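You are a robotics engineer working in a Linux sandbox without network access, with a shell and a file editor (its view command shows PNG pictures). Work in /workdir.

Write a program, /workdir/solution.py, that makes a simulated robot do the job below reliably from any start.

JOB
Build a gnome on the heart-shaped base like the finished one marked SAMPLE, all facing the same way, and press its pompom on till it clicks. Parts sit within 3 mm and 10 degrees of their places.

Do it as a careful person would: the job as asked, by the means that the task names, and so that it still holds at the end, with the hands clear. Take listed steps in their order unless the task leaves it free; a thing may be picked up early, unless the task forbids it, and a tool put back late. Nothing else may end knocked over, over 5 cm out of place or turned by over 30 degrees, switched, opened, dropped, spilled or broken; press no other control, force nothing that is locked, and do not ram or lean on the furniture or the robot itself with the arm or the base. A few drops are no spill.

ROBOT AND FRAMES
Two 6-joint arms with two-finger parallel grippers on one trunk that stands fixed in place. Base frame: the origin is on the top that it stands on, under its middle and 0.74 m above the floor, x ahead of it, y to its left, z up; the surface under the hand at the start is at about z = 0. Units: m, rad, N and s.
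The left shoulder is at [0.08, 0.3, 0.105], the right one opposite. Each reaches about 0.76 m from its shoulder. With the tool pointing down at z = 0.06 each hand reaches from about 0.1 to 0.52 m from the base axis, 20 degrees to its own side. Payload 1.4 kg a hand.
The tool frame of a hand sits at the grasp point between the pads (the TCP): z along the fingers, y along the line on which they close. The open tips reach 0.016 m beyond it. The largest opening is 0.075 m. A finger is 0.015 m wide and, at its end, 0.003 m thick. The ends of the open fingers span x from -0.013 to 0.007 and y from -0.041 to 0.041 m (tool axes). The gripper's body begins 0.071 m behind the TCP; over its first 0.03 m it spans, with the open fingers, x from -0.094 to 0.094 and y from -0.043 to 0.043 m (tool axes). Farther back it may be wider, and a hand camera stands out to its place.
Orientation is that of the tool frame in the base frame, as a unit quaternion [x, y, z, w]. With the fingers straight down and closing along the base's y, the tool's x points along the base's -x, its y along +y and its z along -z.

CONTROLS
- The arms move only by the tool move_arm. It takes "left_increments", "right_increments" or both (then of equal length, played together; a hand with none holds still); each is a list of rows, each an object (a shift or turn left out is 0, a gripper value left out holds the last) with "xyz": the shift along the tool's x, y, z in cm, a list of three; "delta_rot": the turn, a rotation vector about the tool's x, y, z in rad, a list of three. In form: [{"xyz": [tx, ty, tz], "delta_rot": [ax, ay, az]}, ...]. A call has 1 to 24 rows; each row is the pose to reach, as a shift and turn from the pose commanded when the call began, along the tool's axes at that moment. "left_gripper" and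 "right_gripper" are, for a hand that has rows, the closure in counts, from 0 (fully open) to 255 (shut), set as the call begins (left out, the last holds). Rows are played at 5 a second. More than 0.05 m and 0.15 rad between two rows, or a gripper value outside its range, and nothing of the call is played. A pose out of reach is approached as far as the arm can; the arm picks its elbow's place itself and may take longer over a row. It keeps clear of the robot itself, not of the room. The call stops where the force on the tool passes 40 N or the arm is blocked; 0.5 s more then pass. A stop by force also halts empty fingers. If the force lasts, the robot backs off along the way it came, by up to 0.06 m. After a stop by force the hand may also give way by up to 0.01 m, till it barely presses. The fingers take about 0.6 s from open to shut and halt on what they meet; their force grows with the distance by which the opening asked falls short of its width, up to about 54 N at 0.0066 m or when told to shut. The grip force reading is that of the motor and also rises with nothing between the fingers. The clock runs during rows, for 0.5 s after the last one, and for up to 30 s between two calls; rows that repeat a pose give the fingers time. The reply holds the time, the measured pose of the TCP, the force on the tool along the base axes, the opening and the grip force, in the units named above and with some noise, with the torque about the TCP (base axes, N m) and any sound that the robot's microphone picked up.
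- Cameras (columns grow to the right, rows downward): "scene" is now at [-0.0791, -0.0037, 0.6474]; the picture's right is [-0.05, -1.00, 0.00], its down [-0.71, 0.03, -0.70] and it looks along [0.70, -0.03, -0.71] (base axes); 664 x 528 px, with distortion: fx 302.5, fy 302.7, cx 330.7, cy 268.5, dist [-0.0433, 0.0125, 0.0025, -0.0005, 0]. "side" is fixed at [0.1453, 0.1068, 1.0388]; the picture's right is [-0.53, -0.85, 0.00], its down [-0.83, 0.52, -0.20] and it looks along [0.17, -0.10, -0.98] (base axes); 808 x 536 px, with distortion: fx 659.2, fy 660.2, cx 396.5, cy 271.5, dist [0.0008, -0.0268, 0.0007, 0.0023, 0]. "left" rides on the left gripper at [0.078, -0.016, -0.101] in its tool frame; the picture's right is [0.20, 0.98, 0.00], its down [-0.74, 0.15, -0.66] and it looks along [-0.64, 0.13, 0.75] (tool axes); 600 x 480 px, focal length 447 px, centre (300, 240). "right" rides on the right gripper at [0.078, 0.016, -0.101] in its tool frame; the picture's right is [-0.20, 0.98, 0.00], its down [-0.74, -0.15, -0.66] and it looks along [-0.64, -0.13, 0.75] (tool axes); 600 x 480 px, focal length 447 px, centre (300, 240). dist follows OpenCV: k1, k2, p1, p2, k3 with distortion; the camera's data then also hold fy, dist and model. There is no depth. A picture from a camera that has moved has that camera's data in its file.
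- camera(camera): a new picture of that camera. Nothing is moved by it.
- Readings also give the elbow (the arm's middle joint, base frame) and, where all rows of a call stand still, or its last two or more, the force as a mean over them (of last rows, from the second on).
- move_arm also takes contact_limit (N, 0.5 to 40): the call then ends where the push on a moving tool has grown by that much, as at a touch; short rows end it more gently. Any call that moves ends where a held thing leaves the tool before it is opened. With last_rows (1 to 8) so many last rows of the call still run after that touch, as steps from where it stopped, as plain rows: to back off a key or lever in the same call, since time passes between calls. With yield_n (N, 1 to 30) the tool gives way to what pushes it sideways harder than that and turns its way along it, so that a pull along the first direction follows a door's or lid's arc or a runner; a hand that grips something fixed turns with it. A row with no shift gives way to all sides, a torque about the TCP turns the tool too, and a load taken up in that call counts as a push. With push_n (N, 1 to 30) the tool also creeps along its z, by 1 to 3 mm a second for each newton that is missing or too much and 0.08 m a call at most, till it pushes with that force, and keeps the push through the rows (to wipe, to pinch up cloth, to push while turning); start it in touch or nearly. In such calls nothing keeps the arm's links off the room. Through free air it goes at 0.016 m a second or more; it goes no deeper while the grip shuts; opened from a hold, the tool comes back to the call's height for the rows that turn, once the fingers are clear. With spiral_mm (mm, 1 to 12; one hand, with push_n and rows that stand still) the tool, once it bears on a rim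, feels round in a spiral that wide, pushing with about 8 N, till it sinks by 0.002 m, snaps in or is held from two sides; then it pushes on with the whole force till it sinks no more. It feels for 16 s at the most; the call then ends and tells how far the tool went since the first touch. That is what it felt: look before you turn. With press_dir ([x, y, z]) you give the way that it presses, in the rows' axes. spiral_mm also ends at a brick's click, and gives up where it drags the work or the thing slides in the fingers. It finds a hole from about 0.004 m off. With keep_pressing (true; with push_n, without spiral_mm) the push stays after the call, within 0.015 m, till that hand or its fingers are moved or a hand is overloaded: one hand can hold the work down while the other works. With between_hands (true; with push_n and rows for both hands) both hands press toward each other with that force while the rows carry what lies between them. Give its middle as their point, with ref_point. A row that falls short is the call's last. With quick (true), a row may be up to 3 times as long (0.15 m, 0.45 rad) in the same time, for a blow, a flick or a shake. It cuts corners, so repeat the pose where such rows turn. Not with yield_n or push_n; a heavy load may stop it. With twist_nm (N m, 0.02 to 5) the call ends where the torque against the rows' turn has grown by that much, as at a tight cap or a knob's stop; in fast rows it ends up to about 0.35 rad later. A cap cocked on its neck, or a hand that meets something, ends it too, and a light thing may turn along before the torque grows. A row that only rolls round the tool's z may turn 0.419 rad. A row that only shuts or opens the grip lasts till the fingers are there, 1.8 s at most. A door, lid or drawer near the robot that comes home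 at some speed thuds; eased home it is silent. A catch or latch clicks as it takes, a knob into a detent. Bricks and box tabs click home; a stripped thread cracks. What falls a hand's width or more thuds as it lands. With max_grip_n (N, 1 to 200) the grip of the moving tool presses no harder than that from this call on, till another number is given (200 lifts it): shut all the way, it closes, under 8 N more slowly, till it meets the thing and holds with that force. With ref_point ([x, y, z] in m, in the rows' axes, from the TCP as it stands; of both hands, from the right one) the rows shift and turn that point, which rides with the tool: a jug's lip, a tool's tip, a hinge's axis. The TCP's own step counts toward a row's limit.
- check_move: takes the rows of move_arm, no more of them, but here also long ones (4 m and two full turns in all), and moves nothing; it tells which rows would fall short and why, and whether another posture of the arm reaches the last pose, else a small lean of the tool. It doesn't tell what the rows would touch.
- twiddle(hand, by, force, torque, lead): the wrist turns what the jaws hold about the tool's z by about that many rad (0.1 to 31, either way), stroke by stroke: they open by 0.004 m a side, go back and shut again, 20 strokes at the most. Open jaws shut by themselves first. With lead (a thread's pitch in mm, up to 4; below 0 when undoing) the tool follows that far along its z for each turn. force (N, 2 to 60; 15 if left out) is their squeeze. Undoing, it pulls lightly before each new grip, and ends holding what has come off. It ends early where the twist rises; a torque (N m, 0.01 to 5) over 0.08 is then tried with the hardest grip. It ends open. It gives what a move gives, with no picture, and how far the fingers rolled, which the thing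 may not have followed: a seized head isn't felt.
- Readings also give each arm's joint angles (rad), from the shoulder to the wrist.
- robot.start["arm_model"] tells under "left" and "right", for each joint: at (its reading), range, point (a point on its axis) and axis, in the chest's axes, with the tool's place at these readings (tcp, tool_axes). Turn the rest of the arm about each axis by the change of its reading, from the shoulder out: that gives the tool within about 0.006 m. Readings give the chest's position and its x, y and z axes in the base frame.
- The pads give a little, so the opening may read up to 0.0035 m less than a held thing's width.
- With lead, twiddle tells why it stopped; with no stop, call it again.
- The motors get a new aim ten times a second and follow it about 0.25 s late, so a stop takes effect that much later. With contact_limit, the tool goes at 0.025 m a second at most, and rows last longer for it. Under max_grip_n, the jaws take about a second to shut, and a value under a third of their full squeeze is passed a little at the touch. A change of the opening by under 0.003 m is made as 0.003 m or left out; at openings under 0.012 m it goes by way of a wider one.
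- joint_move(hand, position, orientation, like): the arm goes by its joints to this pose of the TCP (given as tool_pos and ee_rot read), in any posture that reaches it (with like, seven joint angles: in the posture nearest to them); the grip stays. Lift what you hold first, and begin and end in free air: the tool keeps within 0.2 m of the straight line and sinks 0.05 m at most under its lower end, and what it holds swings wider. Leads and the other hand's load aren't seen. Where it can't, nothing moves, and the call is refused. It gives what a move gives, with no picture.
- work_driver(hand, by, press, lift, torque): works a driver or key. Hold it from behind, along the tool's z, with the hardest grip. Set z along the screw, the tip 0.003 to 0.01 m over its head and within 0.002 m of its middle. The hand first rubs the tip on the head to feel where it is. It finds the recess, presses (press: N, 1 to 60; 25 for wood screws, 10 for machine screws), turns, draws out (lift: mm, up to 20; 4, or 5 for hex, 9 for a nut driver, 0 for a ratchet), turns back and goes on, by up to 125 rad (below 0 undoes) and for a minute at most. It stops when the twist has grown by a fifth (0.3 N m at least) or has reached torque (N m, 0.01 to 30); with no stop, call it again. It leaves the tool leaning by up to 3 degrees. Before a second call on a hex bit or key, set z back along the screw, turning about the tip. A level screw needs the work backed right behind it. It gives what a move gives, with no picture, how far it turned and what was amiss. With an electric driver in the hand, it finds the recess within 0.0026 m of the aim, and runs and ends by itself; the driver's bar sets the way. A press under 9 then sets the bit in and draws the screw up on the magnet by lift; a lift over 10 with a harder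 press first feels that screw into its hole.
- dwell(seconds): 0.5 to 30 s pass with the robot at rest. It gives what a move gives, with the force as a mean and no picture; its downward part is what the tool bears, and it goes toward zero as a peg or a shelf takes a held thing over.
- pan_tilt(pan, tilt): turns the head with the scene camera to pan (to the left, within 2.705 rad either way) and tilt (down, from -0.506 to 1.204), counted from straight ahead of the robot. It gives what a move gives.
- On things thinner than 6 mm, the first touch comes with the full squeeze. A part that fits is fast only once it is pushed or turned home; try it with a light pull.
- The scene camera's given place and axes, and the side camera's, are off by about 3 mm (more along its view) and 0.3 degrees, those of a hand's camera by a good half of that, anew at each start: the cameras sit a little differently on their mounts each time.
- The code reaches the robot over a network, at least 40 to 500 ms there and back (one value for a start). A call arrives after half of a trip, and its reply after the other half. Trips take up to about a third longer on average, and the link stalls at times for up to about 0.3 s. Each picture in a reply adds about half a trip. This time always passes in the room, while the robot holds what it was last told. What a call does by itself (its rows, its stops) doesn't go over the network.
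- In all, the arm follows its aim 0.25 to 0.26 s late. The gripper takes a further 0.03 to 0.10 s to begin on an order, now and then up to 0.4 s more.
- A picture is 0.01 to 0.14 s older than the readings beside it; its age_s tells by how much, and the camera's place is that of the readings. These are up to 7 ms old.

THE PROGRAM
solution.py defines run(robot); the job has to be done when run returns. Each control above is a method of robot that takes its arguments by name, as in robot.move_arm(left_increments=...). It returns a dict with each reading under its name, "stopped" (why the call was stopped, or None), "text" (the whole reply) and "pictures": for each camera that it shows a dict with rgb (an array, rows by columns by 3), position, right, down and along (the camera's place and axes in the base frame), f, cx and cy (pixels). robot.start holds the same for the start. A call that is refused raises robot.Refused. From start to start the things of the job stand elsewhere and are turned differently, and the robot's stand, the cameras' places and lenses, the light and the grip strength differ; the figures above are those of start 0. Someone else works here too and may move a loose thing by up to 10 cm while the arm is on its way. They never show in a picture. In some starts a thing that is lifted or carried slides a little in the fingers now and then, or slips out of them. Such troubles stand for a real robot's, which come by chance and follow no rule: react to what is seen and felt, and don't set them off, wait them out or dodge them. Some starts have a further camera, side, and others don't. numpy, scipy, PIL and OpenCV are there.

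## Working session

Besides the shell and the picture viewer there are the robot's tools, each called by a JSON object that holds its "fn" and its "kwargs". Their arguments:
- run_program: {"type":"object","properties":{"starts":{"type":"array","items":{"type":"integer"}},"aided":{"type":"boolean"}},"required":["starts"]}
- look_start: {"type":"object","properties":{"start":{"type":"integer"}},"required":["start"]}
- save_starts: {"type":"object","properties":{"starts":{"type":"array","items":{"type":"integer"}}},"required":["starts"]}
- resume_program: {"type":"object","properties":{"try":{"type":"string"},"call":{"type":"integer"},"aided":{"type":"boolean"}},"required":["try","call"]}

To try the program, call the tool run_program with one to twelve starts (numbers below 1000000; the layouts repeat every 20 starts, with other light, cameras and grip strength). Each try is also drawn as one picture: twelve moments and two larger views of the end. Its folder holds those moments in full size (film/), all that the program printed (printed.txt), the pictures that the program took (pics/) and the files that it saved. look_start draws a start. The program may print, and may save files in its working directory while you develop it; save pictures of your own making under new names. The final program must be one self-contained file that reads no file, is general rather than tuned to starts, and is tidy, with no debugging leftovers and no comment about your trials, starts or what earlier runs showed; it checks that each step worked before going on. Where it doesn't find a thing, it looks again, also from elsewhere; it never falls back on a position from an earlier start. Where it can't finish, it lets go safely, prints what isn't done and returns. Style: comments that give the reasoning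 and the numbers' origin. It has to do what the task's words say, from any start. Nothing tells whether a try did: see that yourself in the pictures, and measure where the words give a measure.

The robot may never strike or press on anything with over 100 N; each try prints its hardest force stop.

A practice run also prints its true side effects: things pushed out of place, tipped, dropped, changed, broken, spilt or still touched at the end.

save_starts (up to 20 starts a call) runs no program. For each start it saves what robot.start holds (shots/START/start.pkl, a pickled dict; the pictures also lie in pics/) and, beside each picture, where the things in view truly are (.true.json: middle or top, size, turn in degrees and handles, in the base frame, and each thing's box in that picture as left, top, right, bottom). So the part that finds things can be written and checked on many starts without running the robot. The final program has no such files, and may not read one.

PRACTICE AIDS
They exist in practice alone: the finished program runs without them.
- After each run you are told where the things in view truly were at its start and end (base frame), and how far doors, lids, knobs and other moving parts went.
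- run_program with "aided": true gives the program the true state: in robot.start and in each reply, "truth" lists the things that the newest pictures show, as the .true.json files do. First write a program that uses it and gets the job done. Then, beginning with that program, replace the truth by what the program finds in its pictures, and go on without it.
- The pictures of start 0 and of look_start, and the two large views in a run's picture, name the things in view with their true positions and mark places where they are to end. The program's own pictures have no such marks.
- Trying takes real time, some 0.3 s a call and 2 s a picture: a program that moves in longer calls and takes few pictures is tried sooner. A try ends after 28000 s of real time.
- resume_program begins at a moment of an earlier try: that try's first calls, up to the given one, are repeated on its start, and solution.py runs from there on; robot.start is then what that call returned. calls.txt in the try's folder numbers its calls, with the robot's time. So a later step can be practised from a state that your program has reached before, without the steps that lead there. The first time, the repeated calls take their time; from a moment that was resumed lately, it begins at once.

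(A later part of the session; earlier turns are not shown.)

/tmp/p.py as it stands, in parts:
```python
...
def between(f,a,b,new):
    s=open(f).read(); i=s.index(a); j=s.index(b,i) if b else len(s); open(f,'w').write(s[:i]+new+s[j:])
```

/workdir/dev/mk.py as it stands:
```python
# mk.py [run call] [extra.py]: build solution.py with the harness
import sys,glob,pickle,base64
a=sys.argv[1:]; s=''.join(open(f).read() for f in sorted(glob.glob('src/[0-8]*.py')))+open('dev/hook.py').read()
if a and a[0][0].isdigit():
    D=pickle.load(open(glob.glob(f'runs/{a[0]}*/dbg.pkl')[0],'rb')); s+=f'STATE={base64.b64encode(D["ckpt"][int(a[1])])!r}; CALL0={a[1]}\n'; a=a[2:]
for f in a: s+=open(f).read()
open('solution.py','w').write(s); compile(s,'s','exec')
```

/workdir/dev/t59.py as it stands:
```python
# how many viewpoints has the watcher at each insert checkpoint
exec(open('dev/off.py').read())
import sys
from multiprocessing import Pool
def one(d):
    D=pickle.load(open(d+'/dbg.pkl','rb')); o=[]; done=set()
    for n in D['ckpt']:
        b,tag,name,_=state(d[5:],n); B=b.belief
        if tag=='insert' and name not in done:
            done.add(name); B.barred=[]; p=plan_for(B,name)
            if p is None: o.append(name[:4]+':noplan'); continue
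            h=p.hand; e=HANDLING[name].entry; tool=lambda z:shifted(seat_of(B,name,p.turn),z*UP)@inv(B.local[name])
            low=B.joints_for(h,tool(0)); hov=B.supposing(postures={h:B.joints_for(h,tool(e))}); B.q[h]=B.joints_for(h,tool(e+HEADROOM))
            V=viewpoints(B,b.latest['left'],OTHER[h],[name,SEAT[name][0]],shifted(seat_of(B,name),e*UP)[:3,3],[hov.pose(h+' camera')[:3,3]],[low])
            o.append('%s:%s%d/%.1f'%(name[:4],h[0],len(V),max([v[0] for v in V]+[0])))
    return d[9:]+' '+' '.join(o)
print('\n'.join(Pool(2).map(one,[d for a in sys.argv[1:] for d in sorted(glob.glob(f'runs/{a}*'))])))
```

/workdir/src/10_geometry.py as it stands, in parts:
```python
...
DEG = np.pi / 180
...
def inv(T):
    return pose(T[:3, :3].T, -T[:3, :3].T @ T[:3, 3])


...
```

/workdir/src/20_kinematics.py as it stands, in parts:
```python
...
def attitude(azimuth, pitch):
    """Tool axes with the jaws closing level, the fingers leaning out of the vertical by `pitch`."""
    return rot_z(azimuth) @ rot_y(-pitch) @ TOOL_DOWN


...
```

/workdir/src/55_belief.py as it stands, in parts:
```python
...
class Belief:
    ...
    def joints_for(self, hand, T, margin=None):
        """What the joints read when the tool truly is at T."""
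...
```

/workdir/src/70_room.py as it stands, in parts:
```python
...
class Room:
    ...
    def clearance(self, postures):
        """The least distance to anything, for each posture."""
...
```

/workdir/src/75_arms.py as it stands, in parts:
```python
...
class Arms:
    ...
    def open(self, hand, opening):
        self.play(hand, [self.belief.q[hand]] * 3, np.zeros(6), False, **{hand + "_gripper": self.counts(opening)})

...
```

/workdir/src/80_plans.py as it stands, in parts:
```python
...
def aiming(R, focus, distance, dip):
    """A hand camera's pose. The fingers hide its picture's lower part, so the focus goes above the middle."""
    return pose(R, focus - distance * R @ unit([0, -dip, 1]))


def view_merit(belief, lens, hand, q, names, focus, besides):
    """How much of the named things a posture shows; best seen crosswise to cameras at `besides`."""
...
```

```bash
cd /workdir && cat src/80_plans.py
```

```text
# ---------------------------------------------------------------- grips
# A grip is a pose of the tool in the part's frame, with the width between the jaws.

Grip = namedtuple("Grip", "cost pose width")
ALL_ROUND = range(0, 360, 15)
BALL_PAD = (0.5, 0, 11.5)


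def grips(width, heights, azimuths, pitches, pad=(0, 0, 9), axis=(0, 0)):
    """Grips to set a part with. The jaws close level on its axis; the fingers come from an azimuth
    (0 is from its front) and lean by a pitch, in degrees. The first azimuth and pitch are the best."""
    found = []
    for (height, azimuth), pitch in product(np.broadcast(heights, azimuths), pitches):
        R = attitude((90 + azimuth) * DEG, pitch * DEG)
        cost = abs(pitch - pitches[0]) / 30 + (abs(azimuth) / 25 if len(azimuths) < 12 else 0)
        found.append(Grip(cost, pose(R, (np.array([*axis, height]) - R @ pad) * MM), width * MM))
    return found


# Height above its seat at which a part meets its post, pin or hole; how far off it
# may then be along its own x and y (in metres); the grips to set it with.
Handling = namedtuple("Handling", "entry play grips")
HANDLING = {
    # Coming in aslant, a finger has to pass over a toe, so those grips are higher.
    "shoes": Handling((POST_TOP - 20) * MM, (1.3 * MM,) * 2,
                      grips(42, (13, 13, 13, 16.5, 16.5, 19.5, 19.5), (0, 10, -10, 20, -20, 30, -30),
                            (50, 43, 36, 28, 20))),
    "body": Handling((POST_TOP - 36) * MM, (1.3 * MM,) * 2, grips(55, 20, ALL_ROUND, (42, 50, 35))),
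    "beard": Handling((POST_TOP - 91) * MM, (1.3 * MM,) * 2, grips(45.1, 11.4, (0, 8, -8, 15, -15), (36, 43, 28, 50))),
    "nose": Handling(7.05 * MM, (0.75 * MM,) * 2, grips(19, 16, ALL_ROUND, (30, 38, 22, 46), BALL_PAD)),
    "stake": Handling(13 * MM, (0.45 * MM, 0.5 * MM), grips(54.2, 89, (0,), (12, 20, 5, 28, 36, 44))),
    "hat": Handling((POST_TOP - 103) * MM, (1.3 * MM,) * 2, grips(44.5, 13, ALL_ROUND, (46, 53, 40))),
    "pompom": Handling(8.9 * MM, (0.75 * MM,) * 2, grips(24.9, 11.5, ALL_ROUND, (42, 50, 34, 58), BALL_PAD)),
}
POST_GRIPS = grips(9, 118, (0, 90, 180, 270) * 3, (36, 28, 44, 52), axis=POST)[:16]

# A step of handling. `away` is the way from the grip to where the hand comes from, along the part's axes.
# `turn` is that of the part on its seat, or of the base; `meeting` the posture of a hand that hands over.
Plan = namedtuple("Plan", "cost hand grip opening away turn meeting", defaults=(UP, None, None))

# A part is carried, and an empty hand comes in, this far above where it would touch.
HEADROOM = 0.02
LIFT = 0.04


def opening_for(width, spare=0.03):
    return min(FULL_OPENING, width + spare)


def tool_for(belief, name, plan, back=0.0):
    """The tool's pose for a plan's grip, or so far back on the way to it."""
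    T = belief.pose(name)
    return shifted(T @ plan.grip.pose, T[:3, :3] @ plan.away * back)


def seat_of(belief, name, turn=0.0):
    parent, spot = SEAT[name]
    return belief.pose(parent) @ offset(spot) @ standing(0, 0, 0, turn)


def column(belief, hand, T, heights):
    """Postures for a pose of the tool raised by each of the heights, or None if one is out of reach."""
    postures = [belief.joints_for(hand, shifted(T, height * UP), 0.05) for height in heights]
    return None if any(q is None for q in postures) else postures


def headroom(belief, hand):
    """How far a tool can go straight up toward a height of 0.24 m, within its reach and clear of the robot."""
    room, T = Room(belief, hand, touching=belief.things()), belief.pose(hand)
    needed, height = min(0.01, room.clearance([belief.q[hand]])[0] - 0.002), 0
    for higher in np.arange(0.01, 0.24 - T[2, 3], 0.01):
        postures = column(belief, hand, T, [higher])
        if postures and room.clearance(postures)[0] < needed:
            break
        height = higher if postures else height
    return height


def strain(postures, clearance):
    """Cost of postures that come near a limit of the joints or near anything else."""
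    postures = np.array(postures)
    spare = np.minimum(postures - JOINT_MIN, JOINT_MAX - postures).min()
    return max(0, 1 - spare / 0.25) + 0.6 * abs(postures[:, 4] - np.pi / 2).max() + max(0, 1 - clearance / 0.008)


def lowest_release(room, T, entry):
    """How far above its seat the hand has to let a part go, for the post not to meet the gripper; or None."""
    for height in np.arange(0, min(0.036, entry / 3), 0.004):
        postures = column(room.belief, room.hand, T, [height])
        if postures and room.clearance(postures)[0] > (0.004 if height else 0.0008):
            return height
    return None


class Setting:
    """The ways in which one hand can set a part in its place."""

    def __init__(self, belief, name, hand):
        alone = belief.supposing({name: seat_of(belief, name)}, {OTHER[hand]: parked(OTHER[hand])})
        self.room, self.name, self.costs = Room(alone, hand, HANDLING[name].grips[0].width + 0.002, [name]), name, {}

    def cost(self, T):
        room, (entry, play, _) = self.room, HANDLING[self.name]
        # The hand comes from the gnome's front half, so that it doesn't hide the nose's hole behind the post.
        if self.name == "nose" and T[:3, 2] @ seat_of(room.belief, "nose")[:3, 1] < 0.2:
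            return np.inf
        postures = column(room.belief, room.hand, T, (entry / 2, entry + HEADROOM))
        drop = lowest_release(room, T, entry) if postures else None
        if drop is None:
            return np.inf
        # A far-stretched arm has the most friction in its joints, and so is the hardest to place finely.
        stretch = (max(0, norm((T[:3, 3] - arm_foot(room.hand))[:2]) - 0.38) / 0.1) ** 2 * MM / min(play)
        return drop / 0.025 + stretch + strain(postures, room.clearance(postures).min())

    def best(self, grip):
        """Cost and turn of the part for a grip."""
        belief, name, ways = self.room.belief, self.name, []
        # Body and hat look alike all round. They keep the front that the kit gave them, unless a fall has lost it.
        turns = ALL_ROUND if name in BALL_HEIGHT else ALL_ROUND[::6] if name in set(ROUND) & belief.fallen else [0]
        for turn in np.array(turns) * DEG:
            T = seat_of(belief, name, turn) @ grip.pose
            key = tuple(T.round(5).flat)
            if key not in self.costs:
                self.costs[key] = self.cost(T)
            ways.append((grip.cost + self.costs[key], turn))
        return min(ways)


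def taking_cost(room, name, grip, away, spared=0.0):
    """Cost of closing a grip on a part where it lies and lifting it. The last `spared` metres may touch."""
    belief, T = room.belief, room.belief.pose(name)
    shifts = [T[:3, :3] @ away * back for back in (spared, HEADROOM, LIFT)] + [LIFT * UP]
    postures = [belief.joints_for(room.hand, shifted(T @ grip.pose, shift), 0.05) for shift in shifts]
    clearance = 0 if any(q is None for q in postures) else room.clearance(postures[:3]).min()
    return strain(postures, clearance) if clearance > 0.0012 else np.inf


def grip_held(belief, name):
    """The grip by which a part is held. Its cost is infinite unless it is near one to set the part with."""
    T, listed = inv(belief.local[name]), HANDLING[name].grips
    miss, cost = min((abs(twist_to(T, grip.pose) / sigmas(8, 14)).max(), grip.cost) for grip in listed)
    return Grip(cost if miss < 1 else np.inf, T, belief.width(belief.parent[name]))


def ranked(plans):
    return sorted((plan for plan in plans if plan.cost < np.inf), key=lambda plan: plan.cost)


def cheapest(plans):
    return next(iter(ranked(plans)), None)


def plan_for(belief, name):
    """The best hand and grip that take a part from where it is and set it in its place, or None."""
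    holder, plans = belief.root(name), []
    for hand in [holder] if holder else SIDE:
        setting, opening = Setting(belief, name, hand), opening_for(HANDLING[name].grips[0].width)
        taking = Room(belief.supposing(postures={OTHER[hand]: parked(OTHER[hand])}), hand, opening)
        for grip in [grip_held(belief, name)] if holder else HANDLING[name].grips:
            cost = 0 if holder else taking_cost(taking, name, grip, UP)
            if cost + grip.cost < np.inf:
                more, turn = setting.best(grip)
                plans.append(Plan(cost + more, hand, grip, opening, UP, turn))
    return cheapest(plans)


def ways_to_end(belief, name):
    """A plan for each hand and grip that could set a part, however it came by it."""
    plans = []
    for hand in SIDE:
        setting = Setting(belief, name, hand)
        for grip in HANDLING[name].grips:
            cost, turn = setting.best(grip)
            plans.append(Plan(cost, hand, grip, opening_for(grip.width, SNUG), -grip.pose[:3, 2], turn))
    return ranked(plans)


# ---------------------------------------------------------------- turning the base

def sweep_of(start, shift, turn, count):
    """Poses of the base while it is shifted and turned evenly."""
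    return [nudged(start, np.r_[shift, 0, 0, 0, turn] * share) for share in np.linspace(0, 1, count)]


def plate_clearance(belief, poses):
    rim = np.vstack([put(T, level(mirrored(HEART), z) * MM) for T in poses for z in (10, 20)])
    return min(piece.distance(put(inv(belief.pose(name)), rim)).min() for name in belief.things()
               if name not in belief.family("base") and belief.root(name) is None
               for piece in MODELS[name] if isinstance(piece, Solid))


def plan_turn(belief, shift, turn):
    """The best hand and grip on the post for shifting and turning the base, or None."""
    plans, opening = [], opening_for(POST_GRIPS[0].width)
    poses = sweep_of(belief.pose("base"), shift, turn, 5)
    for hand in [hand for hand in SIDE if not belief.held(hand)]:
        alone = belief.supposing(postures={OTHER[hand]: parked(OTHER[hand])})
        for grip in POST_GRIPS:
            columns = [column(belief, hand, T @ grip.pose, (0, 0.03)) for T in poses]
            if all(columns):
                clearance = min(Room(alone.supposing({"base": poses[k]}), hand, opening).clearance(columns[k]).min()
                                for k in (0, 2, 4))
                if clearance > 0.003:
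                    plans.append(Plan(grip.cost + strain(sum(columns, []), clearance), hand, grip, opening, UP, turn))
    return cheapest(plans)


def plan_base(belief, turn):
    """A plan and a shift for the whole turn, or else for as much of it as can be made; or two Nones."""
    start = belief.pose("base")
    for share in (1, 0.6, 0.35):
        for shift in np.vstack([[0, 0], circle(0.012, corners=8), circle(0.025, corners=8)]):
            if plate_clearance(belief, sweep_of(start, shift, share * turn, 12)[3:]) > 0.012:
                plan = plan_turn(belief, shift, share * turn)
                if plan:
                    return plan, shift
                break
    return None, None


def best_yaw(belief, name):
    """How the base had best stand for a part. Before the hat covers the post, it is to face as the sample does."""
    T, final = belief.pose("base"), yaw_of(belief.pose("sample"))
    facing = abs(wrap(yaw_of(T) - final)) < 5 * DEG
    if name == "hat":
        return yaw_of(T) if facing else final
    # A turn now costs 0.8, and so does one that remains to be made. Going from hand to hand costs 4.
    options = [(0.8 * (not facing), yaw_of(T))] + [(0.8, final)] * (not facing)
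    options += [(1.6 + abs(more) / 200, final + more * DEG) for more in (-25, 25, -50, 50, -75, 75)]
    best = np.inf, yaw_of(T)
    for cost, yaw in sorted(options):
        if cost < best[0]:
            turned = belief.supposing({"base": standing(*T[:3, 3], yaw)})
            plan = plan_for(turned, name)
            if plan is None and cost + 4 < best[0]:
                plan, cost = cheapest(ways_to_end(turned, name)), cost + 4
            if plan and cost + plan.cost < best[0] and (yaw == yaw_of(T) or plan_base(belief, wrap(yaw - yaw_of(T)))[0]):
                best = cost + plan.cost, yaw
    return best[1]


def free_spot(belief, hand):
    """A pose of the tool that has the held part, or the fingers, just over the table and far from all else."""
    room, found = Room(belief, hand), []
    for (x, y), pitch in product(TABLE_TOP[:, 40:130:10, 70:-70:10].reshape(2, -1).T, (0.2, 0.7)):
        R = attitude(np.arctan2(y - arm_foot(hand)[1], x - arm_foot(hand)[0]), pitch)
        T = pose(R, (x, y, 0.002 - (room.own[:, :3] @ R[2] - room.own[:, 3]).min()))
        postures = column(belief, hand, T, (0, LIFT))
        if postures and room.clearance(postures[1:])[0] > 0.02:
            found.append((min(solids_gap(model, spheres_at(back @ T, room.own)) for model, back in room.things), T))
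    if not found:
        raise Trouble(f"there is no room to lay the {belief.held(hand)} down")
    return max(found, key=lambda spot: spot[0])[1]


# ---------------------------------------------------------------- viewpoints

def aiming(R, focus, distance, dip):
    """A hand camera's pose. The fingers hide its picture's lower part, so the focus goes above the middle."""
    return pose(R, focus - distance * R @ unit([0, -dip, 1]))


def view_merit(belief, lens, hand, q, names, focus, besides):
    """How much of the named things a posture shows; best seen crosswise to cameras at `besides`."""
    belief = belief.supposing(postures={hand: q})
    eye = belief.pose(hand + " camera")
    merit = sum(np.log(3 + len(outline(lens, eye, MODELS[name], belief.pose(name), belief.screens(name), 4)[0]))
                for name in names)
    ray = unit(focus - eye[:3, 3])
    if besides:
        across = min(norm(np.cross(unit(ray * [1, 1, 0]), unit((focus - spot) * [1, 1, 0]))) for spot in besides)
        merit += 2 * np.log(0.1 + across)
        around = focus + level(circle(0.012, corners=8), 0.003)
        merit -= 4 * hidden(around, eye, belief.screens(names[0])).mean()
    # Looking down by 30 degrees shows both the heights of things and their tops.
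    return merit - ((np.arcsin(-ray[2]) - 30 * DEG) / (30 * DEG)) ** 2


def viewpoints(belief, lens, hand, names, focus, besides, others):
    """(merit, posture) for a hand's camera to watch things from. `others` are postures that the other arm will take."""
    rooms = [Room(belief, hand, FULL_OPENING, other_q=q) for q in (belief.q[OTHER[hand]], *others)]
    mount, found = belief.local[hand + " camera"], []
    plane = np.arctan2(*(focus - arm_foot(hand))[1::-1])
    for azimuth, pitch, distance, dip in product(range(-108, 109, 12), (15, 28, 40, 52),
                                                 (0.21, 0.25, 0.29, 0.34, 0.39), (0.1, 0.3)):
        T = aiming(attitude(plane + azimuth * DEG, pitch * DEG) @ mount[:3, :3], focus, distance, dip) @ inv(mount)
        q = belief.joints_for(hand, T, 0.08)
        # The fingers stay above small things that may stand about unseen.
        if q is not None and T[2, 3] > 0.06 and all(room.clearance([q])[0] > 0.018 for room in rooms):
            found.append((view_merit(belief, lens, hand, q, names, focus, besides), q))
    return found
```

```bash
cd /workdir && cat src/85_builder.py src/90_run.py src/00_header.py
```

```text
# ---------------------------------------------------------------- the job

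GRIP_FORCE = 40


class Builder(Lookout):
    """Sets the parts in their order. After trouble it withdraws, looks everything over and goes on from there."""

    def __init__(self, robot):
        super().__init__(robot)
        # For a hand that is closing in on something or passing it on, the shift that takes it clear.
        self.ways_out = {}

    def grasp(self, name, plan, stages):
        """Close a hand on a thing, looking again at each stage of the way in."""
        belief, arms, hand = self.belief, self.arms, plan.hand
        self.ways_out[hand] = belief.pose(name)[:3, :3] @ plan.away * LIFT
        for back in stages:
            self.expect(hand, name)
            arms.glide(hand, tool_for(belief, name, plan, back))
        self.expect(hand, name)
        target, gauge = tool_for(belief, name, plan), np.diag(1 / sigmas(np.clip(plan.grip.width / 0.035, 0.6, 1.2), 1.5))
        arms.settle(hand, hand, target, gauge)
        if norm(twist_to(target, belief.pose(hand))[:3]) > 0.005:
            raise Trouble(f"the {hand} hand can't be brought to the {name}")
        width = arms.shut(hand, GRIP_FORCE)
        if abs(width - plan.grip.width) > min(0.004, 0.6 * plan.grip.width):
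            self.lost.add(name)
            raise Trouble(f"the {hand} hand closed on {width / MM:.0f} mm, not on the {name}")
        del self.ways_out[hand]
        belief.hang(name, hand)
        belief.loosen(name, sigmas((0.4, 0.8, 0.4), 1))

    def take(self, name, plan):
        """Take hold of a thing where it stands or lies."""
        belief, arms, hand = self.belief, self.arms, plan.hand

        def posture(back):
            return belief.joints_for(hand, tool_for(belief, name, plan, back))

        if Room(belief, OTHER[hand], other_q=posture(LIFT)).clearance([belief.q[OTHER[hand]]])[0] < 0.06:
            arms.park(OTHER[hand])
        if self.watch(hand, [name], put(belief.pose(name), MODELS[name][0].middle), near=posture(LIFT)):
            self.expect(hand, name)
        arms.go(hand, posture(LIFT), plan.opening, [posture(0)])
        self.grasp(name, plan, (HEADROOM, 0.005))

    def release(self, name, hand, parent):
        self.belief.hang(name, parent)
        self.arms.open(hand, opening_for(self.belief.width(hand)))
        self.arms.rise(hand, 0.03)

    def turn_base(self, yaw):
        """Turn the base by its post, sliding it on the table, as far toward a yaw as there is room for."""
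        belief, arms = self.belief, self.arms
        for _ in range(5):
            turn = wrap(yaw - yaw_of(belief.pose("base")))
            plan, shift = plan_base(belief, turn) if abs(turn) > 3 * DEG else (None, None)
            if plan is None:
                return
            self.take("base", plan)
            hand, start, grip = plan.hand, belief.pose("base"), inv(belief.local["base"])
            # Drawn up by 6 mm, the soft arm takes most of the base's weight, so that it slides and doesn't tip.
            poses = sweep_of(shifted(start, 0.006 * UP), shift, plan.turn, 3 + int(abs(plan.turn) / 0.08))
            arms.follow(hand, [T @ grip for T in [poses[0], *poses]], free=False)
            self.look(hand, "base")
            level_pose = standing(*belief.pose("base")[:2, 3], -MM, yaw_of(start) + plan.turn)
            arms.glide(hand, level_pose @ inv(belief.local["base"]), 0.003, free=False)
            self.release("base", hand, None)
            belief.stand("base", 0, sigmas((1.5, 1.5, 0.2), (0.05, 0.05, 1)))
            self.expect(hand, "base")

    def pick(self, name, plan):
        belief = self.belief
        self.take(name, plan)
        # A part that is stuck on its way down has to come right off again.
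        miss = twist_to(belief.pose(name), seat_of(belief, name))
        stuck = HANDLING[name].entry + HEADROOM - miss[2] if norm(miss[:2]) < 0.008 else 0
        self.arms.rise(plan.hand, max(LIFT, stuck))
        self.expect(plan.hand, name)

    def hand_over(self, name, plan):
        belief, arms, giver = self.belief, self.arms, OTHER[plan.hand]
        arms.meet(giver, plan.meeting, inv(belief.pose(giver)) @ tool_for(belief, name, plan, RUN_IN), plan.opening)
        self.expect(giver, name)
        self.ways_out[giver] = np.zeros(3)
        self.grasp(name, plan, (LIFT, HEADROOM, 0.008))
        self.ways_out[plan.hand], self.ways_out[giver] = np.zeros(3), -RUN_IN * belief.pose(giver)[:3, 2]
        arms.open(giver, opening_for(belief.width(giver), SNUG))
        arms.shift(giver, self.ways_out[giver])
        self.ways_out.clear()
        self.expect(plan.hand, name)
        arms.park(giver)

    def fetch(self, name):
        """Get a part into a hand by a grip that can set it, and give the plan for that."""
        belief = self.belief
        for _ in range(7):
            holder, plan = belief.root(name), plan_for(belief, name)
            # These two have their holes underneath, out of sight, so after a fall those are looked at last thing.
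            if holder and plan and name in belief.fallen & {"hat", "pompom"}:
                belief.suspect(name)
            if holder and name in belief.spins:
                self.examine(name)
                plan = plan_for(belief, name)
            if holder and plan:
                return plan
            plan = plan or plan_regrip(belief, name)
            if plan is None:
                break
            if holder:
                self.hand_over(name, plan)
            else:
                self.pick(name, plan)
        # It is laid down if it is held, and found anew; and every posture gets another chance.
        self.lost.add(name)
        belief.barred.clear()
        raise Trouble(f"no grip reaches the {name} and its place")

    def inspect(self, name, hand):
        """Look with both hands' cameras at a part and the thing that takes it."""
        wanted = {name, SEAT[name][0]}
        missing = wanted - self.look(hand, *wanted) - self.look(OTHER[hand], *wanted)
        if missing:
            self.lost |= missing & {name}
            raise Trouble(f"neither hand's camera shows the {' and the '.join(missing)}")

    def enter(self, name, hand, place):
        """Bring a part's hole over its post, or its peg over its hole, and feel whether it goes in.

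        The stroke is made by the shoulder alone: that is nearly upright, and the only line that the arm keeps exactly.
        """
        belief, arms = self.belief, self.arms
        entry, play, _ = HANDLING[name]

        def sunk():
            return twist_to(place(entry), belief.pose(name))[2]

        # After a failure it is tried round about, in case the pictures mislead a little.
        for aside in np.vstack([[0, 0], [0, 0], circle(0.6, corners=6)[[0, 3, 1, 4, 2, 5]], circle(1.2, corners=6)]):
            for again in range(5):
                stroke = belief.joint_effects(hand, name)[:, 1]
                gauge = np.diag(1 / np.r_[0.5 * np.array(play), sigmas(2, 1.3)[2:]]) @ both(place(0)[:3, :3].T)
                gauge[:2, 2] -= gauge[:2, :2] @ stroke[:2] / stroke[2]
                hover = nudged(place(entry) @ pose(p=[*(aside * play), 0]), stroke / stroke[2] * 0.004)
                if again and abs(gauge @ twist_to(hover, belief.pose(name))).max() < 1.3:
                    break
                arms.settle(hand, name, hover, gauge)
                self.inspect(name, hand)
            if abs(gauge @ twist_to(hover, belief.pose(name))).max() > 6:
                raise Trouble(f"the {name} can't be brought over its place")
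            start = belief.q[hand]
            # Where it lands on the rim instead, the millimetres too many press with some 0.6 N each.
            for depth in (0.0055, 0.009):
                if sunk() < 0.003:
                    arms.nudge(hand, (sunk() - depth) / stroke[2] * np.eye(6)[1], free=False)
            belief.loosen("base", sigmas((0.2, 0.2, 0), (0, 0, 0.2)))
            belief.loosen(name, sigmas(0.1, 0.2))
            self.inspect(name, hand)
            if sunk() > 0.002:
                return
            arms.nudge(hand, (start - belief.q[hand]) * np.eye(6)[1])
        if name in ROUND:
            belief.suspect(name)
        raise Trouble(f"the {name} doesn't go in")

    def insert(self, name, plan):
        """Set a held part in its place, while the other hand's camera watches from the side."""
        belief, arms, hand, entry = self.belief, self.arms, plan.hand, HANDLING[name].entry

        def place(height):
            return shifted(seat_of(belief, name, plan.turn), height * UP)

        def tool(height):
            return place(height) @ inv(belief.local[name])

        def miss(height):
            return twist_to(belief.pose(name), place(height))

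        low, arms.clicked = belief.joints_for(hand, tool(0)), False
        arms.go(hand, belief.joints_for(hand, tool(entry + HEADROOM)), then=[low])
        hovering = belief.supposing(postures={hand: belief.joints_for(hand, tool(entry))})
        own_eye = hovering.pose(hand + " camera")[:3, 3]
        if not self.watch(OTHER[hand], [name, SEAT[name][0]], place(entry)[:3, 3], [own_eye], [low]):
            belief.barred.append((hand, low))
            raise Trouble(f"the {OTHER[hand]} hand can't watch the {name} being set")
        self.inspect(name, hand)
        arms.glide(hand, tool(entry + 0.007), 0.006)
        self.inspect(name, hand)
        self.enter(name, hand, place)
        drop = lowest_release(Room(belief, hand, touching=[name], loaded=False), tool(0), entry) or 0
        while miss(drop)[2] > 0.002:
            before = miss(drop)[2]
            arms.glide(hand, tool(drop + max(0, before - 0.025)), 0.006, free=before > 0.025)
            if before - miss(drop)[2] < min(0.5 * before, 0.008):
                break
        belief.loosen("base", sigmas((1, 1, 0), (0, 0, 1)))
        self.inspect(name, hand)
        if name == "pompom":
            self.press(hand)
        self.release(name, hand, "base")
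        belief.place(name, "base", inv(belief.pose("base")) @ place(0), sigmas((0.3, 0.3, 0.2), (0.3, 0.3, 2)))
        belief.loosen("base", sigmas((1, 1, 0), (0, 0, 1)))
        self.seated.add(name)
        self.inspect(name, hand)
        if name != "pompom" and not self.sits(name):
            self.seated.remove(name)
            raise Trouble(f"the {name} hasn't gone home")

    def press(self, hand):
        """Press the pompom on, harder step by step, till it clicks. Such a fit takes 5 to 25 N."""
        arms, start = self.arms, self.belief.q[hand]
        for force in range(4, 36, 3):
            if not arms.clicked:
                arms.bear(hand, "pompom", start, force)
        arms.bear(hand, "pompom", start, 0)
        if not arms.clicked:
            raise Trouble("the pompom doesn't click")

    def lay_down(self, hand):
        """Let go of a part just over a free spot of the table."""
        name, T = self.belief.held(hand), free_spot(self.belief, hand)
        self.arms.go(hand, self.belief.joints_for(hand, shifted(T, LIFT * UP)))
        self.arms.glide(hand, T, free=False)
        self.release(name, hand, None)
        self.lost.add(name)

    def withdraw(self):
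        """After trouble: keep a part that is still held, let go of all else, and go back out and up."""
        belief, arms, passing = self.belief, self.arms, len(self.ways_out) > 1
        for hand in SIDE:
            name = belief.held(hand)
            if name == "base":
                belief.hang(name, None)
                belief.stand(name, 0, NUDGE)
            elif name == "pompom" and arms.clicked:
                belief.hang(name, "base")
                self.seated.add(name)
            elif name and arms.shut(hand, GRIP_FORCE) < 0.002:
                # It may have upset other parts in its fall.
                belief.remove(name)
                self.lost.add(name)
                self.unsure |= set(SEAT) - (self.seated - UNTHREADED)
            if not belief.held(hand) and belief.opening[hand] < 0.07:
                arms.open(hand, opening_for(belief.width(hand), SNUG))
            if hand in self.ways_out:
                arms.shift(hand, self.ways_out.pop(hand))
        # The arm with more room goes first, and so makes room for the other.
        for hand in sorted(SIDE, key=lambda hand: -Room(belief, hand).clearance([belief.q[hand]])[0]):
            if not (passing or arms.is_parked(hand)):
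                arms.rise(hand, headroom(belief, hand), 0.015)
                arms.travel(hand, parked(hand))

    def work(self):
        """Go on with the job from wherever it stands."""
        belief = self.belief
        self.withdraw()
        belief.remove("stray")
        self.survey()
        if not self.acquainted:
            self.acquaint()
        # The survey has found the fixtures anew, and a pompom that has clicked is fast.
        self.lost -= {*FIXTURES, *self.seated & {"pompom"}}
        for hand in SIDE:
            if belief.held(hand) in self.lost:
                self.lay_down(hand)
        self.review()
        for name in SEAT:
            if name not in self.seated and name != "pompom" and not belief.root(name) and self.sits(name):
                belief.hang(name, "base")
                self.seated.add(name)
            if name not in self.seated:
                if "hat" not in self.seated:
                    self.turn_base(best_yaw(belief, name))
                self.insert(name, self.fetch(name))
        # The parts that the post doesn't hold are checked once more.
        self.unsure |= UNTHREADED
        self.review()
        loose = {name for name in UNTHREADED if not self.sits(name)}
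        self.seated = self.seated - UNTHREADED | UNTHREADED - loose
        if loose:
            raise Trouble(f"the {' and the '.join(loose)} must be set again")
        for hand in SIDE:
            self.arms.park(hand)

    def build(self):
        """Work till the gnome is done, or till eight troubles have come with no part gained. Gives the last trouble."""
        troubles = []
        while troubles.count(len(self.seated)) < 8 and len(troubles) < 30:
            try:
                return self.work()
            # Whatever has gone wrong, a refused call too, the cure is the same: withdraw and look again.
            except Exception as trouble:
                troubles.append(len(self.seated))
                last = trouble
        return last

    def leave(self):
        """Lay down what is still held and take the hands away, as far as each of those steps works."""
        with suppress(Exception):
            self.withdraw()
        for hand in SIDE:
            with suppress(Exception):
                if self.belief.held(hand):
                    self.lay_down(hand)
                self.arms.park(hand)


def run(robot):
    builder = Builder(robot)
    trouble = builder.build()
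    if trouble is None:
        print("The gnome is built and its pompom has clicked.")
    else:
        builder.leave()
        missing = [name for name in SEAT if name not in builder.seated]
        print(f"Stopped because {trouble}. Not done: {', '.join(missing) or 'the last check'}.")
"""Builds the gnome on its heart-shaped base, like the sample, and presses its pompom on.

The arms' readings are off by millimetres and degrees, while the parts fit with under a millimetre of play.
So everything is done by sight: models of the parts are fitted to the edges in each picture, and one Kalman
filter learns from these fits both where the things are and how each arm errs. One hand carries a part
while the other hand's camera watches it from the side.

The base is first turned by its post to face as the sample does. Then come shoes, body, beard, nose, stake,
hat and pompom. Each grip and each fit is checked. A part that has been moved or has fallen is looked for,
picked up as it lies and, if need be, passed from hand to hand until it can be set.
"""
```

```bash
cd /workdir && cat src/70_room.py src/75_arms.py
```

```text
# ---------------------------------------------------------------- free room
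# An arm is a cloud of spheres (x, y, z, radius). The fingers are exact; the rest is padded,
# the more the farther it is from them, so that one least clearance serves for all of it.

@lru_cache(32)
def hand_spheres(hand, opening):
    spheres = []
    for z in (15.6, 12, 8, 4, 0, -5, -11, -18, -26, -36, -48):
        low, high, inner, outer = (np.interp(-z, -FINGER[:, 0], FINGER[:, k]) for k in range(1, 5))
        spheres += [(x, side * (opening / MM / 2 + y), z, 0.4 + max(0, -z) / 25) for side in (1, -1)
                    for y in (inner, outer) for x in np.linspace(low, high, 3 + int(max(0, -z) / 15))]
    spheres += [(x, y, -73, 16) for x in np.linspace(-85, 10, 8) for y in np.linspace(-54, 54, 9)]
    spheres += [(-44, 0, z, 40) for z in (-105, -135, -166)]
    # The camera, a cube of 26 mm, and its stalk.
    spheres += [(80, -16 * SIDE[hand], -106, 23)] + [(x, -16 * SIDE[hand], -108, 13) for x in (5, 25, 45)]
    return np.array(spheres) * MM


def link_spheres(hand, q):
    """Eleven for the wrist and forearm, then eight for the upper arm, the foot and its plate.

    Their sizes, and the mast's, are those within which check_move says that an arm would meet the robot.
    """
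    _, (foot, shoulder, elbow, wrist, centre, _), axes = linkage(hand, q)
    # A motor stands out ahead of the wrist, and the forearm is cranked upward at the elbow.
    ahead, along = SIDE[hand] * axes[4], unit(wrist - elbow)
    crank = elbow + 0.04 * along + 0.045 * np.cross(along, axes[1])
    points = np.vstack([centre + 0.062 * ahead, (centre + wrist) / 2 + 0.055 * ahead, np.linspace(centre, wrist, 3),
                        np.linspace(wrist, crank, 6)[1:], (crank + elbow) / 2, np.linspace(elbow, shoulder, 5)[1:],
                        foot + [[0, 0, 0.1], [0, 0, 0.05], [0, 0.07, 0], [0, -0.07, 0]]])
    return np.c_[points, np.array([42, 40, 42, 44, 50, 46, 50, 54, 58, 66, 74, 50, 50, 55, 54, 62, 62, 44, 44]) * MM]


def spheres_at(T, spheres):
    return np.c_[put(T, spheres[:, :3]), spheres[:, 3]]


def gap(spheres, others):
    apart = cdist(spheres[:, :3], others[:, :3]) - others[:, 3]
    return apart.min(1) - spheres[:, 3]


def surface(name):
    """Some points on a thing, as spheres."""
    points = np.vstack([piece.points[::len(piece.points) // 40 + 1] for piece in MODELS[name]
                        if isinstance(piece, Solid)])
    return np.c_[points, np.zeros(len(points))]


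# The head's mast, which leans back from its foot, and the least x of the wall behind the table.
MAST = np.array([[0, 0, 20, 70], [-15, 0, 80, 58]] + [[max(-70, 20 - 0.27 * z), 0, z, 48] for z in range(130, 700, 50)]) * MM
FARTHEST = 0.67


class Room:
    """What one arm must keep clear of, as now believed. `touching` are things that it is meant to touch."""

    def __init__(self, belief, hand, opening=None, touching=(), loaded=True, other_q=None):
        self.belief, self.hand, other = belief, hand, OTHER[hand]
        self.own = self.cloud(hand, belief.opening[hand] if opening is None else opening, loaded)
        other_q = belief.q[other] if other_q is None else other_q
        self.other = np.vstack([spheres_at(belief.tool_at(other, other_q), self.cloud(other, belief.opening[other])),
                                link_spheres(other, other_q)])
        # The robot stops its arms short of each other by itself, so these keep 12 mm more.
        self.other = np.vstack([self.other + [0, 0, 0, 0.012], MAST])
        self.outposts = self.other[self.other[:, 3] > 0.03]
        # An arm may always leave the posture that it is in, and go to its parking place.
        self.barred = [q for whose, q in belief.barred
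                       if whose == hand and min(abs(q - safe).max() for safe in (belief.q[hand], parked(hand))) > 0.1]
        self.things = [(MODELS[name], inv(belief.pose(name))) for name in belief.things()
                       if belief.root(name) is None and name not in touching]

    def cloud(self, hand, opening, loaded=True):
        back = inv(self.belief.pose(hand))
        return np.vstack([hand_spheres(hand, round(opening, 3))]
                         + [spheres_at(back @ self.belief.pose(name), surface(name))
                            for name in self.belief.family(hand)[1:] if loaded])

    def clearance(self, postures):
        """The least distance to anything, for each posture."""
        hands = np.array([spheres_at(self.belief.tool_at(self.hand, q), self.own) for q in postures])
        links = np.array([link_spheres(self.hand, q) for q in postures])
        own_arm = np.array([gap(np.vstack([hand, link[:5]]), link[11:]).min() for hand, link in zip(hands, links)])
        for q in self.barred:
            own_arm[abs(np.array(postures) - q).max(1) < 0.08] = -0.01
        spheres = np.concatenate([hands, links[:, :11]], 1).reshape(-1, 4)
        points = spheres[:, :3]
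        free = np.min([points[:, 2], FARTHEST - points[:, 0], self.belief.wall - points[:, 1]], 0)
        for model, back in self.things:
            local = put(back, points)
            near = np.flatnonzero(norm(local[:, :2], 1) < 0.2)
            for piece in model:
                if isinstance(piece, Solid):
                    free[near] = np.minimum(free[near], piece.distance(local[near]))
        free -= spheres[:, 3]
        near = np.flatnonzero(gap(spheres, self.outposts) < 0.13)
        free[near] = np.minimum(free[near], gap(spheres[near], self.other))
        return np.minimum(free.reshape(len(postures), -1).min(1), own_arm)

    def sweep(self, start, end):
        """How far the hand goes between two postures, counting its turn at a lever of 10 cm."""
        twist = twist_to(forward(self.hand, end), forward(self.hand, start))
        return norm(twist[:3]) + 0.1 * norm(twist[3:])

    def detours(self, q):
        """Postures above a given one and drawn back from it, leaning out as far as the wrist then has to."""
        T = forward(self.hand, q)
        back = unit((arm_foot(self.hand) - T[:3, 3]) * [1, 1, 0])
        for up, away in ((0.03, 0), (0.07, 0), (0.12, 0), (0.18, 0.02), (0.02, 0.07), (0.08, 0.08), (0.15, 0.12)):
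            q = inverse(self.hand, shifted(T, up * UP + away * back))
            yield q.clip(JOINT_MIN + 0.1, JOINT_MAX - 0.1)

    def route(self, goal, wanted):
        """The shortest of some ways by straight lines in joint space that keeps clear, or None."""
        ends = [self.belief.q[self.hand], goal]
        at_ends = np.minimum(self.clearance(ends) - 1.5 * MM, wanted)
        if at_ends[1] < -MM:
            return None
        postures = [ends[0], *self.detours(ends[0]), *self.detours(goal), parked(self.hand), goal]
        lengths = np.array([[self.sweep(a, b) + 0.03 for b in postures] for a in postures])

        def true_length(i, j):
            line = np.linspace(postures[i], postures[j], 3 + int(self.sweep(postures[i], postures[j]) / 0.012))
            # Close to its ends a way need be only about as clear as they are.
            needed = [min(wanted, *(room + 0.15 * self.sweep(q, end) for room, end in zip(at_ends, ends)))
                      for q in line]
            return lengths[i, j] if np.all(self.clearance(line) > needed) else np.inf

        found = shortest_path(lengths, true_length)
        return found and [postures[i] for i in found[1][1:]]


def parked(hand):
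    """High and out to the side, where the arm hides nothing from the head. The left one stays short of any wall."""
    azimuth, spot = (0.3, (0.22, 0.36, 0.22)) if hand == "left" else (-0.65, (0.24, -0.44, 0.21))
    return inverse(hand, pose(attitude(azimuth, 0.5), spot))


# ---------------------------------------------------------------- moving

# Newton metres for each radian that a joint is off its command, as the wrist's force reading shows.
STIFFNESS = np.array([80, 80, 80, 40, 10, 10])


class Trouble(Exception):
    """A step did not work. The things are looked over again before the next try."""


class Lag:
    """How far each joint stays behind its command: by its sag, and by its friction in the way it last went.

    Both grow with the lever of the weight on the joint; the numbers are fitted to the joints' readings.
    A small Kalman filter per joint follows the rest: an offset that wanders, and a factor on the friction.
    """

    FRICTION = np.array([3.7, 3, 10, 6.8, 4.7, 6.3]) * 1e-3
    FRICTION_PER_LEVER = np.array([0, 39, 0, 22, 105, 0]) * 1e-3
    SAG_PER_LEVER = np.array([0, -9.5, -7, -45, -65, 0]) * 1e-3
    WANDER = np.array([2, 2.5, 3.5, 4, 2.5, 2.5]) * 1e-3

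    def __init__(self, hand):
        self.hand, self.way, self.values = hand, np.zeros(6), np.c_[np.zeros(6), np.ones(6)]
        self.P = np.array([np.diag([wander, 0.15]) ** 2 for wander in self.WANDER])

    def friction(self, q):
        return self.FRICTION + self.FRICTION_PER_LEVER * abs(weight_levers(self.hand, q))

    def rates(self, q):
        return np.c_[np.ones(6), self.way * self.friction(q)]

    def lead(self, q):
        return self.SAG_PER_LEVER * weight_levers(self.hand, q) + (self.rates(q) * self.values).sum(1)

    def turn(self, q, step):
        """A joint that turns back has to cross its friction; the command does that at three times the pace."""
        self.way = (self.way + 3 * step / self.friction(q)).clip(-1, 1)

    def learn(self, q, miss, went):
        self.P[:, 0, 0] += self.WANDER ** 2 * min(1, 0.12 + 4 * norm(went))
        PH = np.einsum("jab,jb->ja", self.P, self.rates(q)) * (abs(self.way) > 0.9)[:, None]
        # Each move lands some 3.5 mrad off by chance.
        gain = PH / ((PH * self.rates(q)).sum(1) + 0.0035 ** 2)[:, None]
        # A joint that has not stirred was short by more than it shows.
        miss = miss + 0.003 * self.way * (abs(went) < 0.001)
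        self.values = (self.values + gain * miss.clip(-0.015, 0.015)[:, None]).clip([-0.03, 0.5], [0.03, 1.8])
        self.P = self.P - gain[:, :, None] * PH[:, None, :]


class Arms:
    """Moves the arms through joint postures, and tells the belief what they read.

    `goal` is the posture meant. `command` runs ahead of it by the lag; rows count from there.
    """

    def __init__(self, robot, belief):
        self.robot, self.belief, self.reply = robot, belief, robot.start
        self.goal, self.command = dict(belief.q), dict(belief.q)
        self.lag, self.clicked = {hand: Lag(hand) for hand in SIDE}, False

    def call(self, hand, commands, options):
        back = inv(forward(hand, self.command[hand]))
        rows = [{"xyz": (100 * row[:3, 3]).tolist(), "delta_rot": turn_of(row[:3, :3]).tolist()}
                for row in (back @ forward(hand, q) for q in commands)]
        self.reply = self.robot.move_arm(**{hand + "_increments": rows}, **options)
        self.command[hand], self.belief.opening[hand] = commands[-1], self.reply[hand + "_gripper_width"]
        self.clicked |= any(sound in str(self.reply.get("heard")) for sound in ("snap", "click"))
        # An arm at rest creeps toward its command, by millimetres in a minute.
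        self.belief.moved(OTHER[hand], [read_joints(self.reply, OTHER[hand])])
        return read_joints(self.reply, hand)

    def play(self, hand, postures, way=None, free=True, **options):
        """Go through postures and come to rest. What a `free` tool then misses by is due to the lag.

        `way` says which way each joint is to push; at 0 its friction holds it.
        """
        lag, start, commands = self.lag[hand], self.belief.q[hand], [self.command[hand]]
        for q in [*postures, postures[-1]]:
            lag.turn(q, q - self.goal[hand])
            self.goal[hand], lag.way = q, lag.way if way is None else way
            # A row may be 0.05 m and 0.15 rad long.
            step = twist_to(forward(hand, q + lag.lead(q)), forward(hand, commands[-1]))
            count = 1 + int(max(norm(step[:3]) / 0.045, norm(step[3:]) / 0.135))
            commands += list(np.linspace(commands[-1], q + lag.lead(q), count + 1)[1:])
        for first in range(1, len(commands), 24):
            q = self.call(hand, commands[first:first + 24], options)
            if self.reply["stopped"]:
                # After a stop the robot counts from where the arm is.
                self.give_up(hand, q, q, f"was stopped: {self.reply['stopped']}")
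            if "out of reach" in self.reply["text"]:
                # It then counts from the nearest pose that it could command.
                in_the_way = "other arm" in self.reply["text"] and self.belief.held(hand)
                self.belief.barred.append((OTHER[hand], self.belief.q[OTHER[hand]]) if in_the_way else (hand, postures[-1]))
                self.give_up(hand, q, q + lag.lead(q), "can't reach its aim")
            if free and self.is_held_up(hand, q):
                q = self.call(hand, commands[first - 1:first + 24][-2::-1], {})
                self.give_up(hand, q, self.command[hand], "met something")
        self.belief.moved(hand, np.array(postures) + q - postures[-1])
        if free:
            lag.learn(q, self.goal[hand] - q, q - start)
            self.goal[hand] = q

    def is_held_up(self, hand, q):
        """Whether an arm is farther from its command than a wrongly reckoned lag would leave it."""
        meant = self.command[hand] - self.lag[hand].lead(q)
        miss = twist_to(forward(hand, q), forward(hand, meant))
        return abs(q - meant).max() > 0.06 and abs(miss / sigmas(15, 4)).max() > 1

    def give_up(self, hand, q, command, why):
        self.belief.moved(hand, [q])
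        self.goal[hand], self.command[hand] = q, command
        self.lag[hand].way = np.zeros(6)
        self.lag[hand].P[:, 0, 0] += 0.005 ** 2
        raise Trouble(f"the {hand} arm {why}")

    def eased(self, hand, start, end, pace=0.04):
        """Rows along a straight line in joint space, starting and ending slowly."""
        poses = [forward(hand, q) for q in np.linspace(start, end, 9)]
        steps = 8 * np.array([twist_to(b, a) for a, b in zip(poses, poses[1:])])
        count = 1 + int(np.pi / 2 * max(norm(steps[:, :3], 1).max() / pace, norm(steps[:, 3:], 1).max() / (2.6 * pace)))
        return [start + (end - start) * (1 - np.cos(np.pi * (k + 1) / count)) / 2 for k in range(count)]

    def travel(self, hand, goal, opening=None, wanted=0.012):
        """Go to a posture by a way that is clear of everything; False if there is none."""
        way = Room(self.belief, hand, opening).route(goal, wanted)
        if way is None:
            return False
        rows = []
        for q in way:
            rows += self.eased(hand, rows[-1] if rows else self.belief.q[hand], q)
        self.play(hand, rows, **({} if opening is None else {hand + "_gripper": self.counts(opening)}))
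        return True

    def go(self, hand, q, opening=None, then=()):
        """Travel to a posture. The other arm is parked if it is in the way of that or of the postures `then`."""
        belief, other = self.belief, OTHER[hand]
        crowded = any(Room(belief, other, other_q=later).clearance([belief.q[other]])[0] < 0.015 for later in (q, *then))
        if crowded or not self.travel(hand, q, opening):
            self.travel(other, parked(other))
            if not (self.travel(hand, q, opening) or self.travel(hand, q, opening, wanted=0.004)):
                belief.barred.append((hand, q))
                raise Trouble(f"the {hand} arm has no clear way")

    def is_parked(self, hand):
        return abs(self.belief.q[hand] - parked(hand)).max() < 0.05

    def park(self, hand):
        if not self.is_parked(hand):
            self.go(hand, parked(hand))

    def meet(self, holder, posture, T, opening):
        """Bring one arm to a posture, and then the other hand to a pose that is given in the first one's tool frame."""
        hand = OTHER[holder]
        self.park(hand)
        self.go(holder, posture)
        if not self.travel(hand, self.belief.joints_for(hand, self.belief.pose(holder) @ T), opening):
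            self.belief.barred.append((holder, posture))
            raise Trouble(f"the {hand} hand has no clear way to the {holder} one")

    def follow(self, hand, poses, free=True):
        """Take the tool through true poses."""
        postures = [self.belief.joints_for(hand, T) for T in poses]
        self.play(hand, [q.clip(JOINT_MIN + 0.015, JOINT_MAX - 0.015) for q in postures], free=free)

    def glide(self, hand, T, pace=0.01, free=True):
        """Take the tool in a straight line from its goal to a pose."""
        start = self.belief.tool_at(hand, self.goal[hand])
        twist = twist_to(T, start)
        count = 1 + int(max(norm(twist[:3]), 0.1 * norm(twist[3:])) / pace)
        self.follow(hand, [nudged(start, twist * (k + 1) / count) for k in range(count)], free)

    def shift(self, hand, way, pace=0.01):
        self.glide(hand, shifted(self.belief.tool_at(hand, self.goal[hand]), way), pace)

    def rise(self, hand, height, pace=0.01):
        self.shift(hand, height * UP, pace)

    def nudge(self, hand, step, free=True):
        """Turn some joints a little. The others are left to their friction, which holds them dead still."""
        count = 1 + int(abs(step).max() / 0.008)
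        self.play(hand, [self.belief.q[hand] + step * (k + 1) / count for k in range(count)], np.sign(step), free)

    def settle(self, hand, frame, target, gauge, tries=10):
        """Bring the tool, or the part that it holds, so near a pose that `gauge` times its miss is within 1.

        Each joint that turns lands a few mrad off, so only those turn that are needed and scatter least.
        """
        belief, friction = self.belief, self.lag[hand].friction(self.belief.q[hand])
        # The more friction a joint has, the farther it jumps when it breaks loose.
        scatter = friction / friction.mean()
        for attempt in range(tries + 1):
            miss = gauge @ twist_to(target, belief.pose(frame))
            if abs(miss).max() < 1 or attempt == tries:
                return abs(miss).max() < 1
            rates, options = gauge @ belief.joint_effects(hand, frame), []
            for chosen in product((0, 1), repeat=6):
                step = np.linalg.lstsq(rates * chosen, miss, rcond=1e-9)[0] * chosen
                if abs(miss - rates @ step).max() < 0.75 and abs(step).max() < 0.2:
                    options.append((norm(rates * chosen * scatter) + 30 * norm(step), chosen, step))
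            if not options:
                return False
            self.nudge(hand, min(options)[2])

    def bear(self, hand, frame, start, force):
        """Push down from the posture `start`, through the origin of a held part, with a force in newtons.

        A soft joint gives way by its torque over its stiffness. Commanding just that keeps the push upright.
        """
        torques = -force * self.belief.joint_effects(hand, frame)[2]
        rows = np.linspace(self.goal[hand], start + torques / STIFFNESS, 4)[1:]
        self.play(hand, rows, np.clip(torques / 0.3, -1, 1), free=False)

    @staticmethod
    def counts(opening):
        return int(np.clip(round(255 * (1 - opening / FULL_OPENING)), 0, 255))

    def open(self, hand, opening):
        self.play(hand, [self.belief.q[hand]] * 3, np.zeros(6), False, **{hand + "_gripper": self.counts(opening)})

    def shut(self, hand, force):
        """Shut the jaws, which takes them up to 2 s, and give the width between them."""
        self.play(hand, [self.belief.q[hand]] * 8, np.zeros(6), False, max_grip_n=force, **{hand + "_gripper": 255})
        return self.belief.opening[hand]
```

```bash
cd /workdir && cp -r src bak/src048 && cat > /tmp/e.py <<'EOF'
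exec(open('dev/p.py').read())
f='src/80_plans.py'
between(f,'''    for azimuth, pitch, distance, dip in product(range(-108, 109, 12), (15, 28, 40, 52),''','''    return found

''' if False else '''            found.append((view_merit(belief, lens, hand, q, names, focus, besides), q))''','XXX')
EOF
cat dev/p.py; tail -c 300 src/80_plans.py | cat -A | tail -5
```

```text
import re
def sub(f,a,b,n=1):
    s=open(f).read(); assert s.count(a)>=1,(f,a); assert n==0 or s.count(a)==n,(f,a,s.count(a)); open(f,'w').write(s.replace(a,b))
def between(f,a,b,new):
    s=open(f).read(); i=s.index(a); j=s.index(b,i) if b else len(s); open(f,'w').write(s[:i]+new+s[j:])
        if q is not None and T[2, 3] > 0.06 and all(room.clearance([q])[0] > 0.018 for room in rooms):$
            found.append((view_merit(belief, lens, hand, q, names, focus, besides), q))$
    return found$
$
$
```

```bash
cd /workdir && cat > /tmp/e.py <<'EOF'
exec(open('dev/p.py').read())
f='src/80_plans.py'
between(f,'''    for azimuth, pitch, distance, dip in product(range(-108, 109, 12), (15, 28, 40, 52),''',None,'''    # Where the other arm reaches far across, few views are left; then those in between are tried as well.
    for grid in (product(range(-108, 109, 12), (15, 28, 40, 52), (0.21, 0.25, 0.29, 0.34, 0.39), (0.1, 0.3)),
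                 product(range(-102, 103, 6), (22, 34, 46, 58, 66), (0.23, 0.27, 0.32, 0.37), (-0.1, 0.1, 0.3))):
        for azimuth, pitch, distance, dip in grid if len(found) < 16 else ():
            T = aiming(attitude(plane + azimuth * DEG, pitch * DEG) @ mount[:3, :3], focus, distance, dip) @ inv(mount)
            q = belief.joints_for(hand, T, 0.08)
            # The fingers stay above small things that may stand about unseen.
            if q is not None and T[2, 3] > 0.06 and all(room.clearance([q])[0] > 0.018 for room in rooms):
                found.append((view_merit(belief, lens, hand, q, names, focus, besides), q))
    return found


''')
EOF
python3 /tmp/e.py && python3 dev/mk.py && time python3 dev/t59.py 046
```

```text
start37 shoe:l10/9.0
start49 shoe:l78/9.7 body:l59/9.5 bear:l61/9.7 nose:l77/7.7 stak:r57/8.9 hat:r58/9.0 pomp:l61/7.4
start50 shoe:l34/9.8 body:r81/9.7 bear:l7/8.7
start51 shoe:l67/9.8 body:r79/9.8 bear:l51/9.7 nose:l66/7.6 stak:r62/8.8 hat:r81/9.0 pomp:r58/7.7
start52 shoe:l36/9.5 body:r87/9.7 bear:l43/9.5 nose:r96/7.7 stak:r69/9.0 hat:r51/8.7 pomp:r65/7.7
start53 shoe:l40/9.4 body:l44/9.4 bear:l47/9.5 nose:r69/7.7 stak:r71/9.3 hat:r75/9.0 pomp:l57/7.6
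start54 shoe:l77/9.6 body:l77/9.6 bear:l75/9.8 nose:l85/7.7 stak:r53/8.9 hat:r63/9.0 pomp:l64/7.5
start55 shoe:l14/8.8
start56 shoe:l31/8.9 body:r88/9.6 bear:l61/9.4 nose:r87/7.5 stak:r69/8.8 hat:r87/9.1 pomp:r63/7.6
start57 shoe:r70/9.9 body:r83/9.7 bear:l40/9.2 nose:r85/7.7 stak:r72/9.8 hat:r87/9.0 pomp:r55/7.7
start58 shoe:l100/9.8 body:r88/9.7 bear:l80/9.6 nose:l91/7.6 stak:r84/9.7 hat:r81/9.0 pomp:r64/7.6
start59 shoe:l45/9.7 body:r79/9.9 bear:l27/9.4 nose:r77/7.7 stak:r67/9.3 hat:r48/8.8 pomp:r56/7.7
real	0m56.496s
user	1m45.977s
sys	0m0.813s
```

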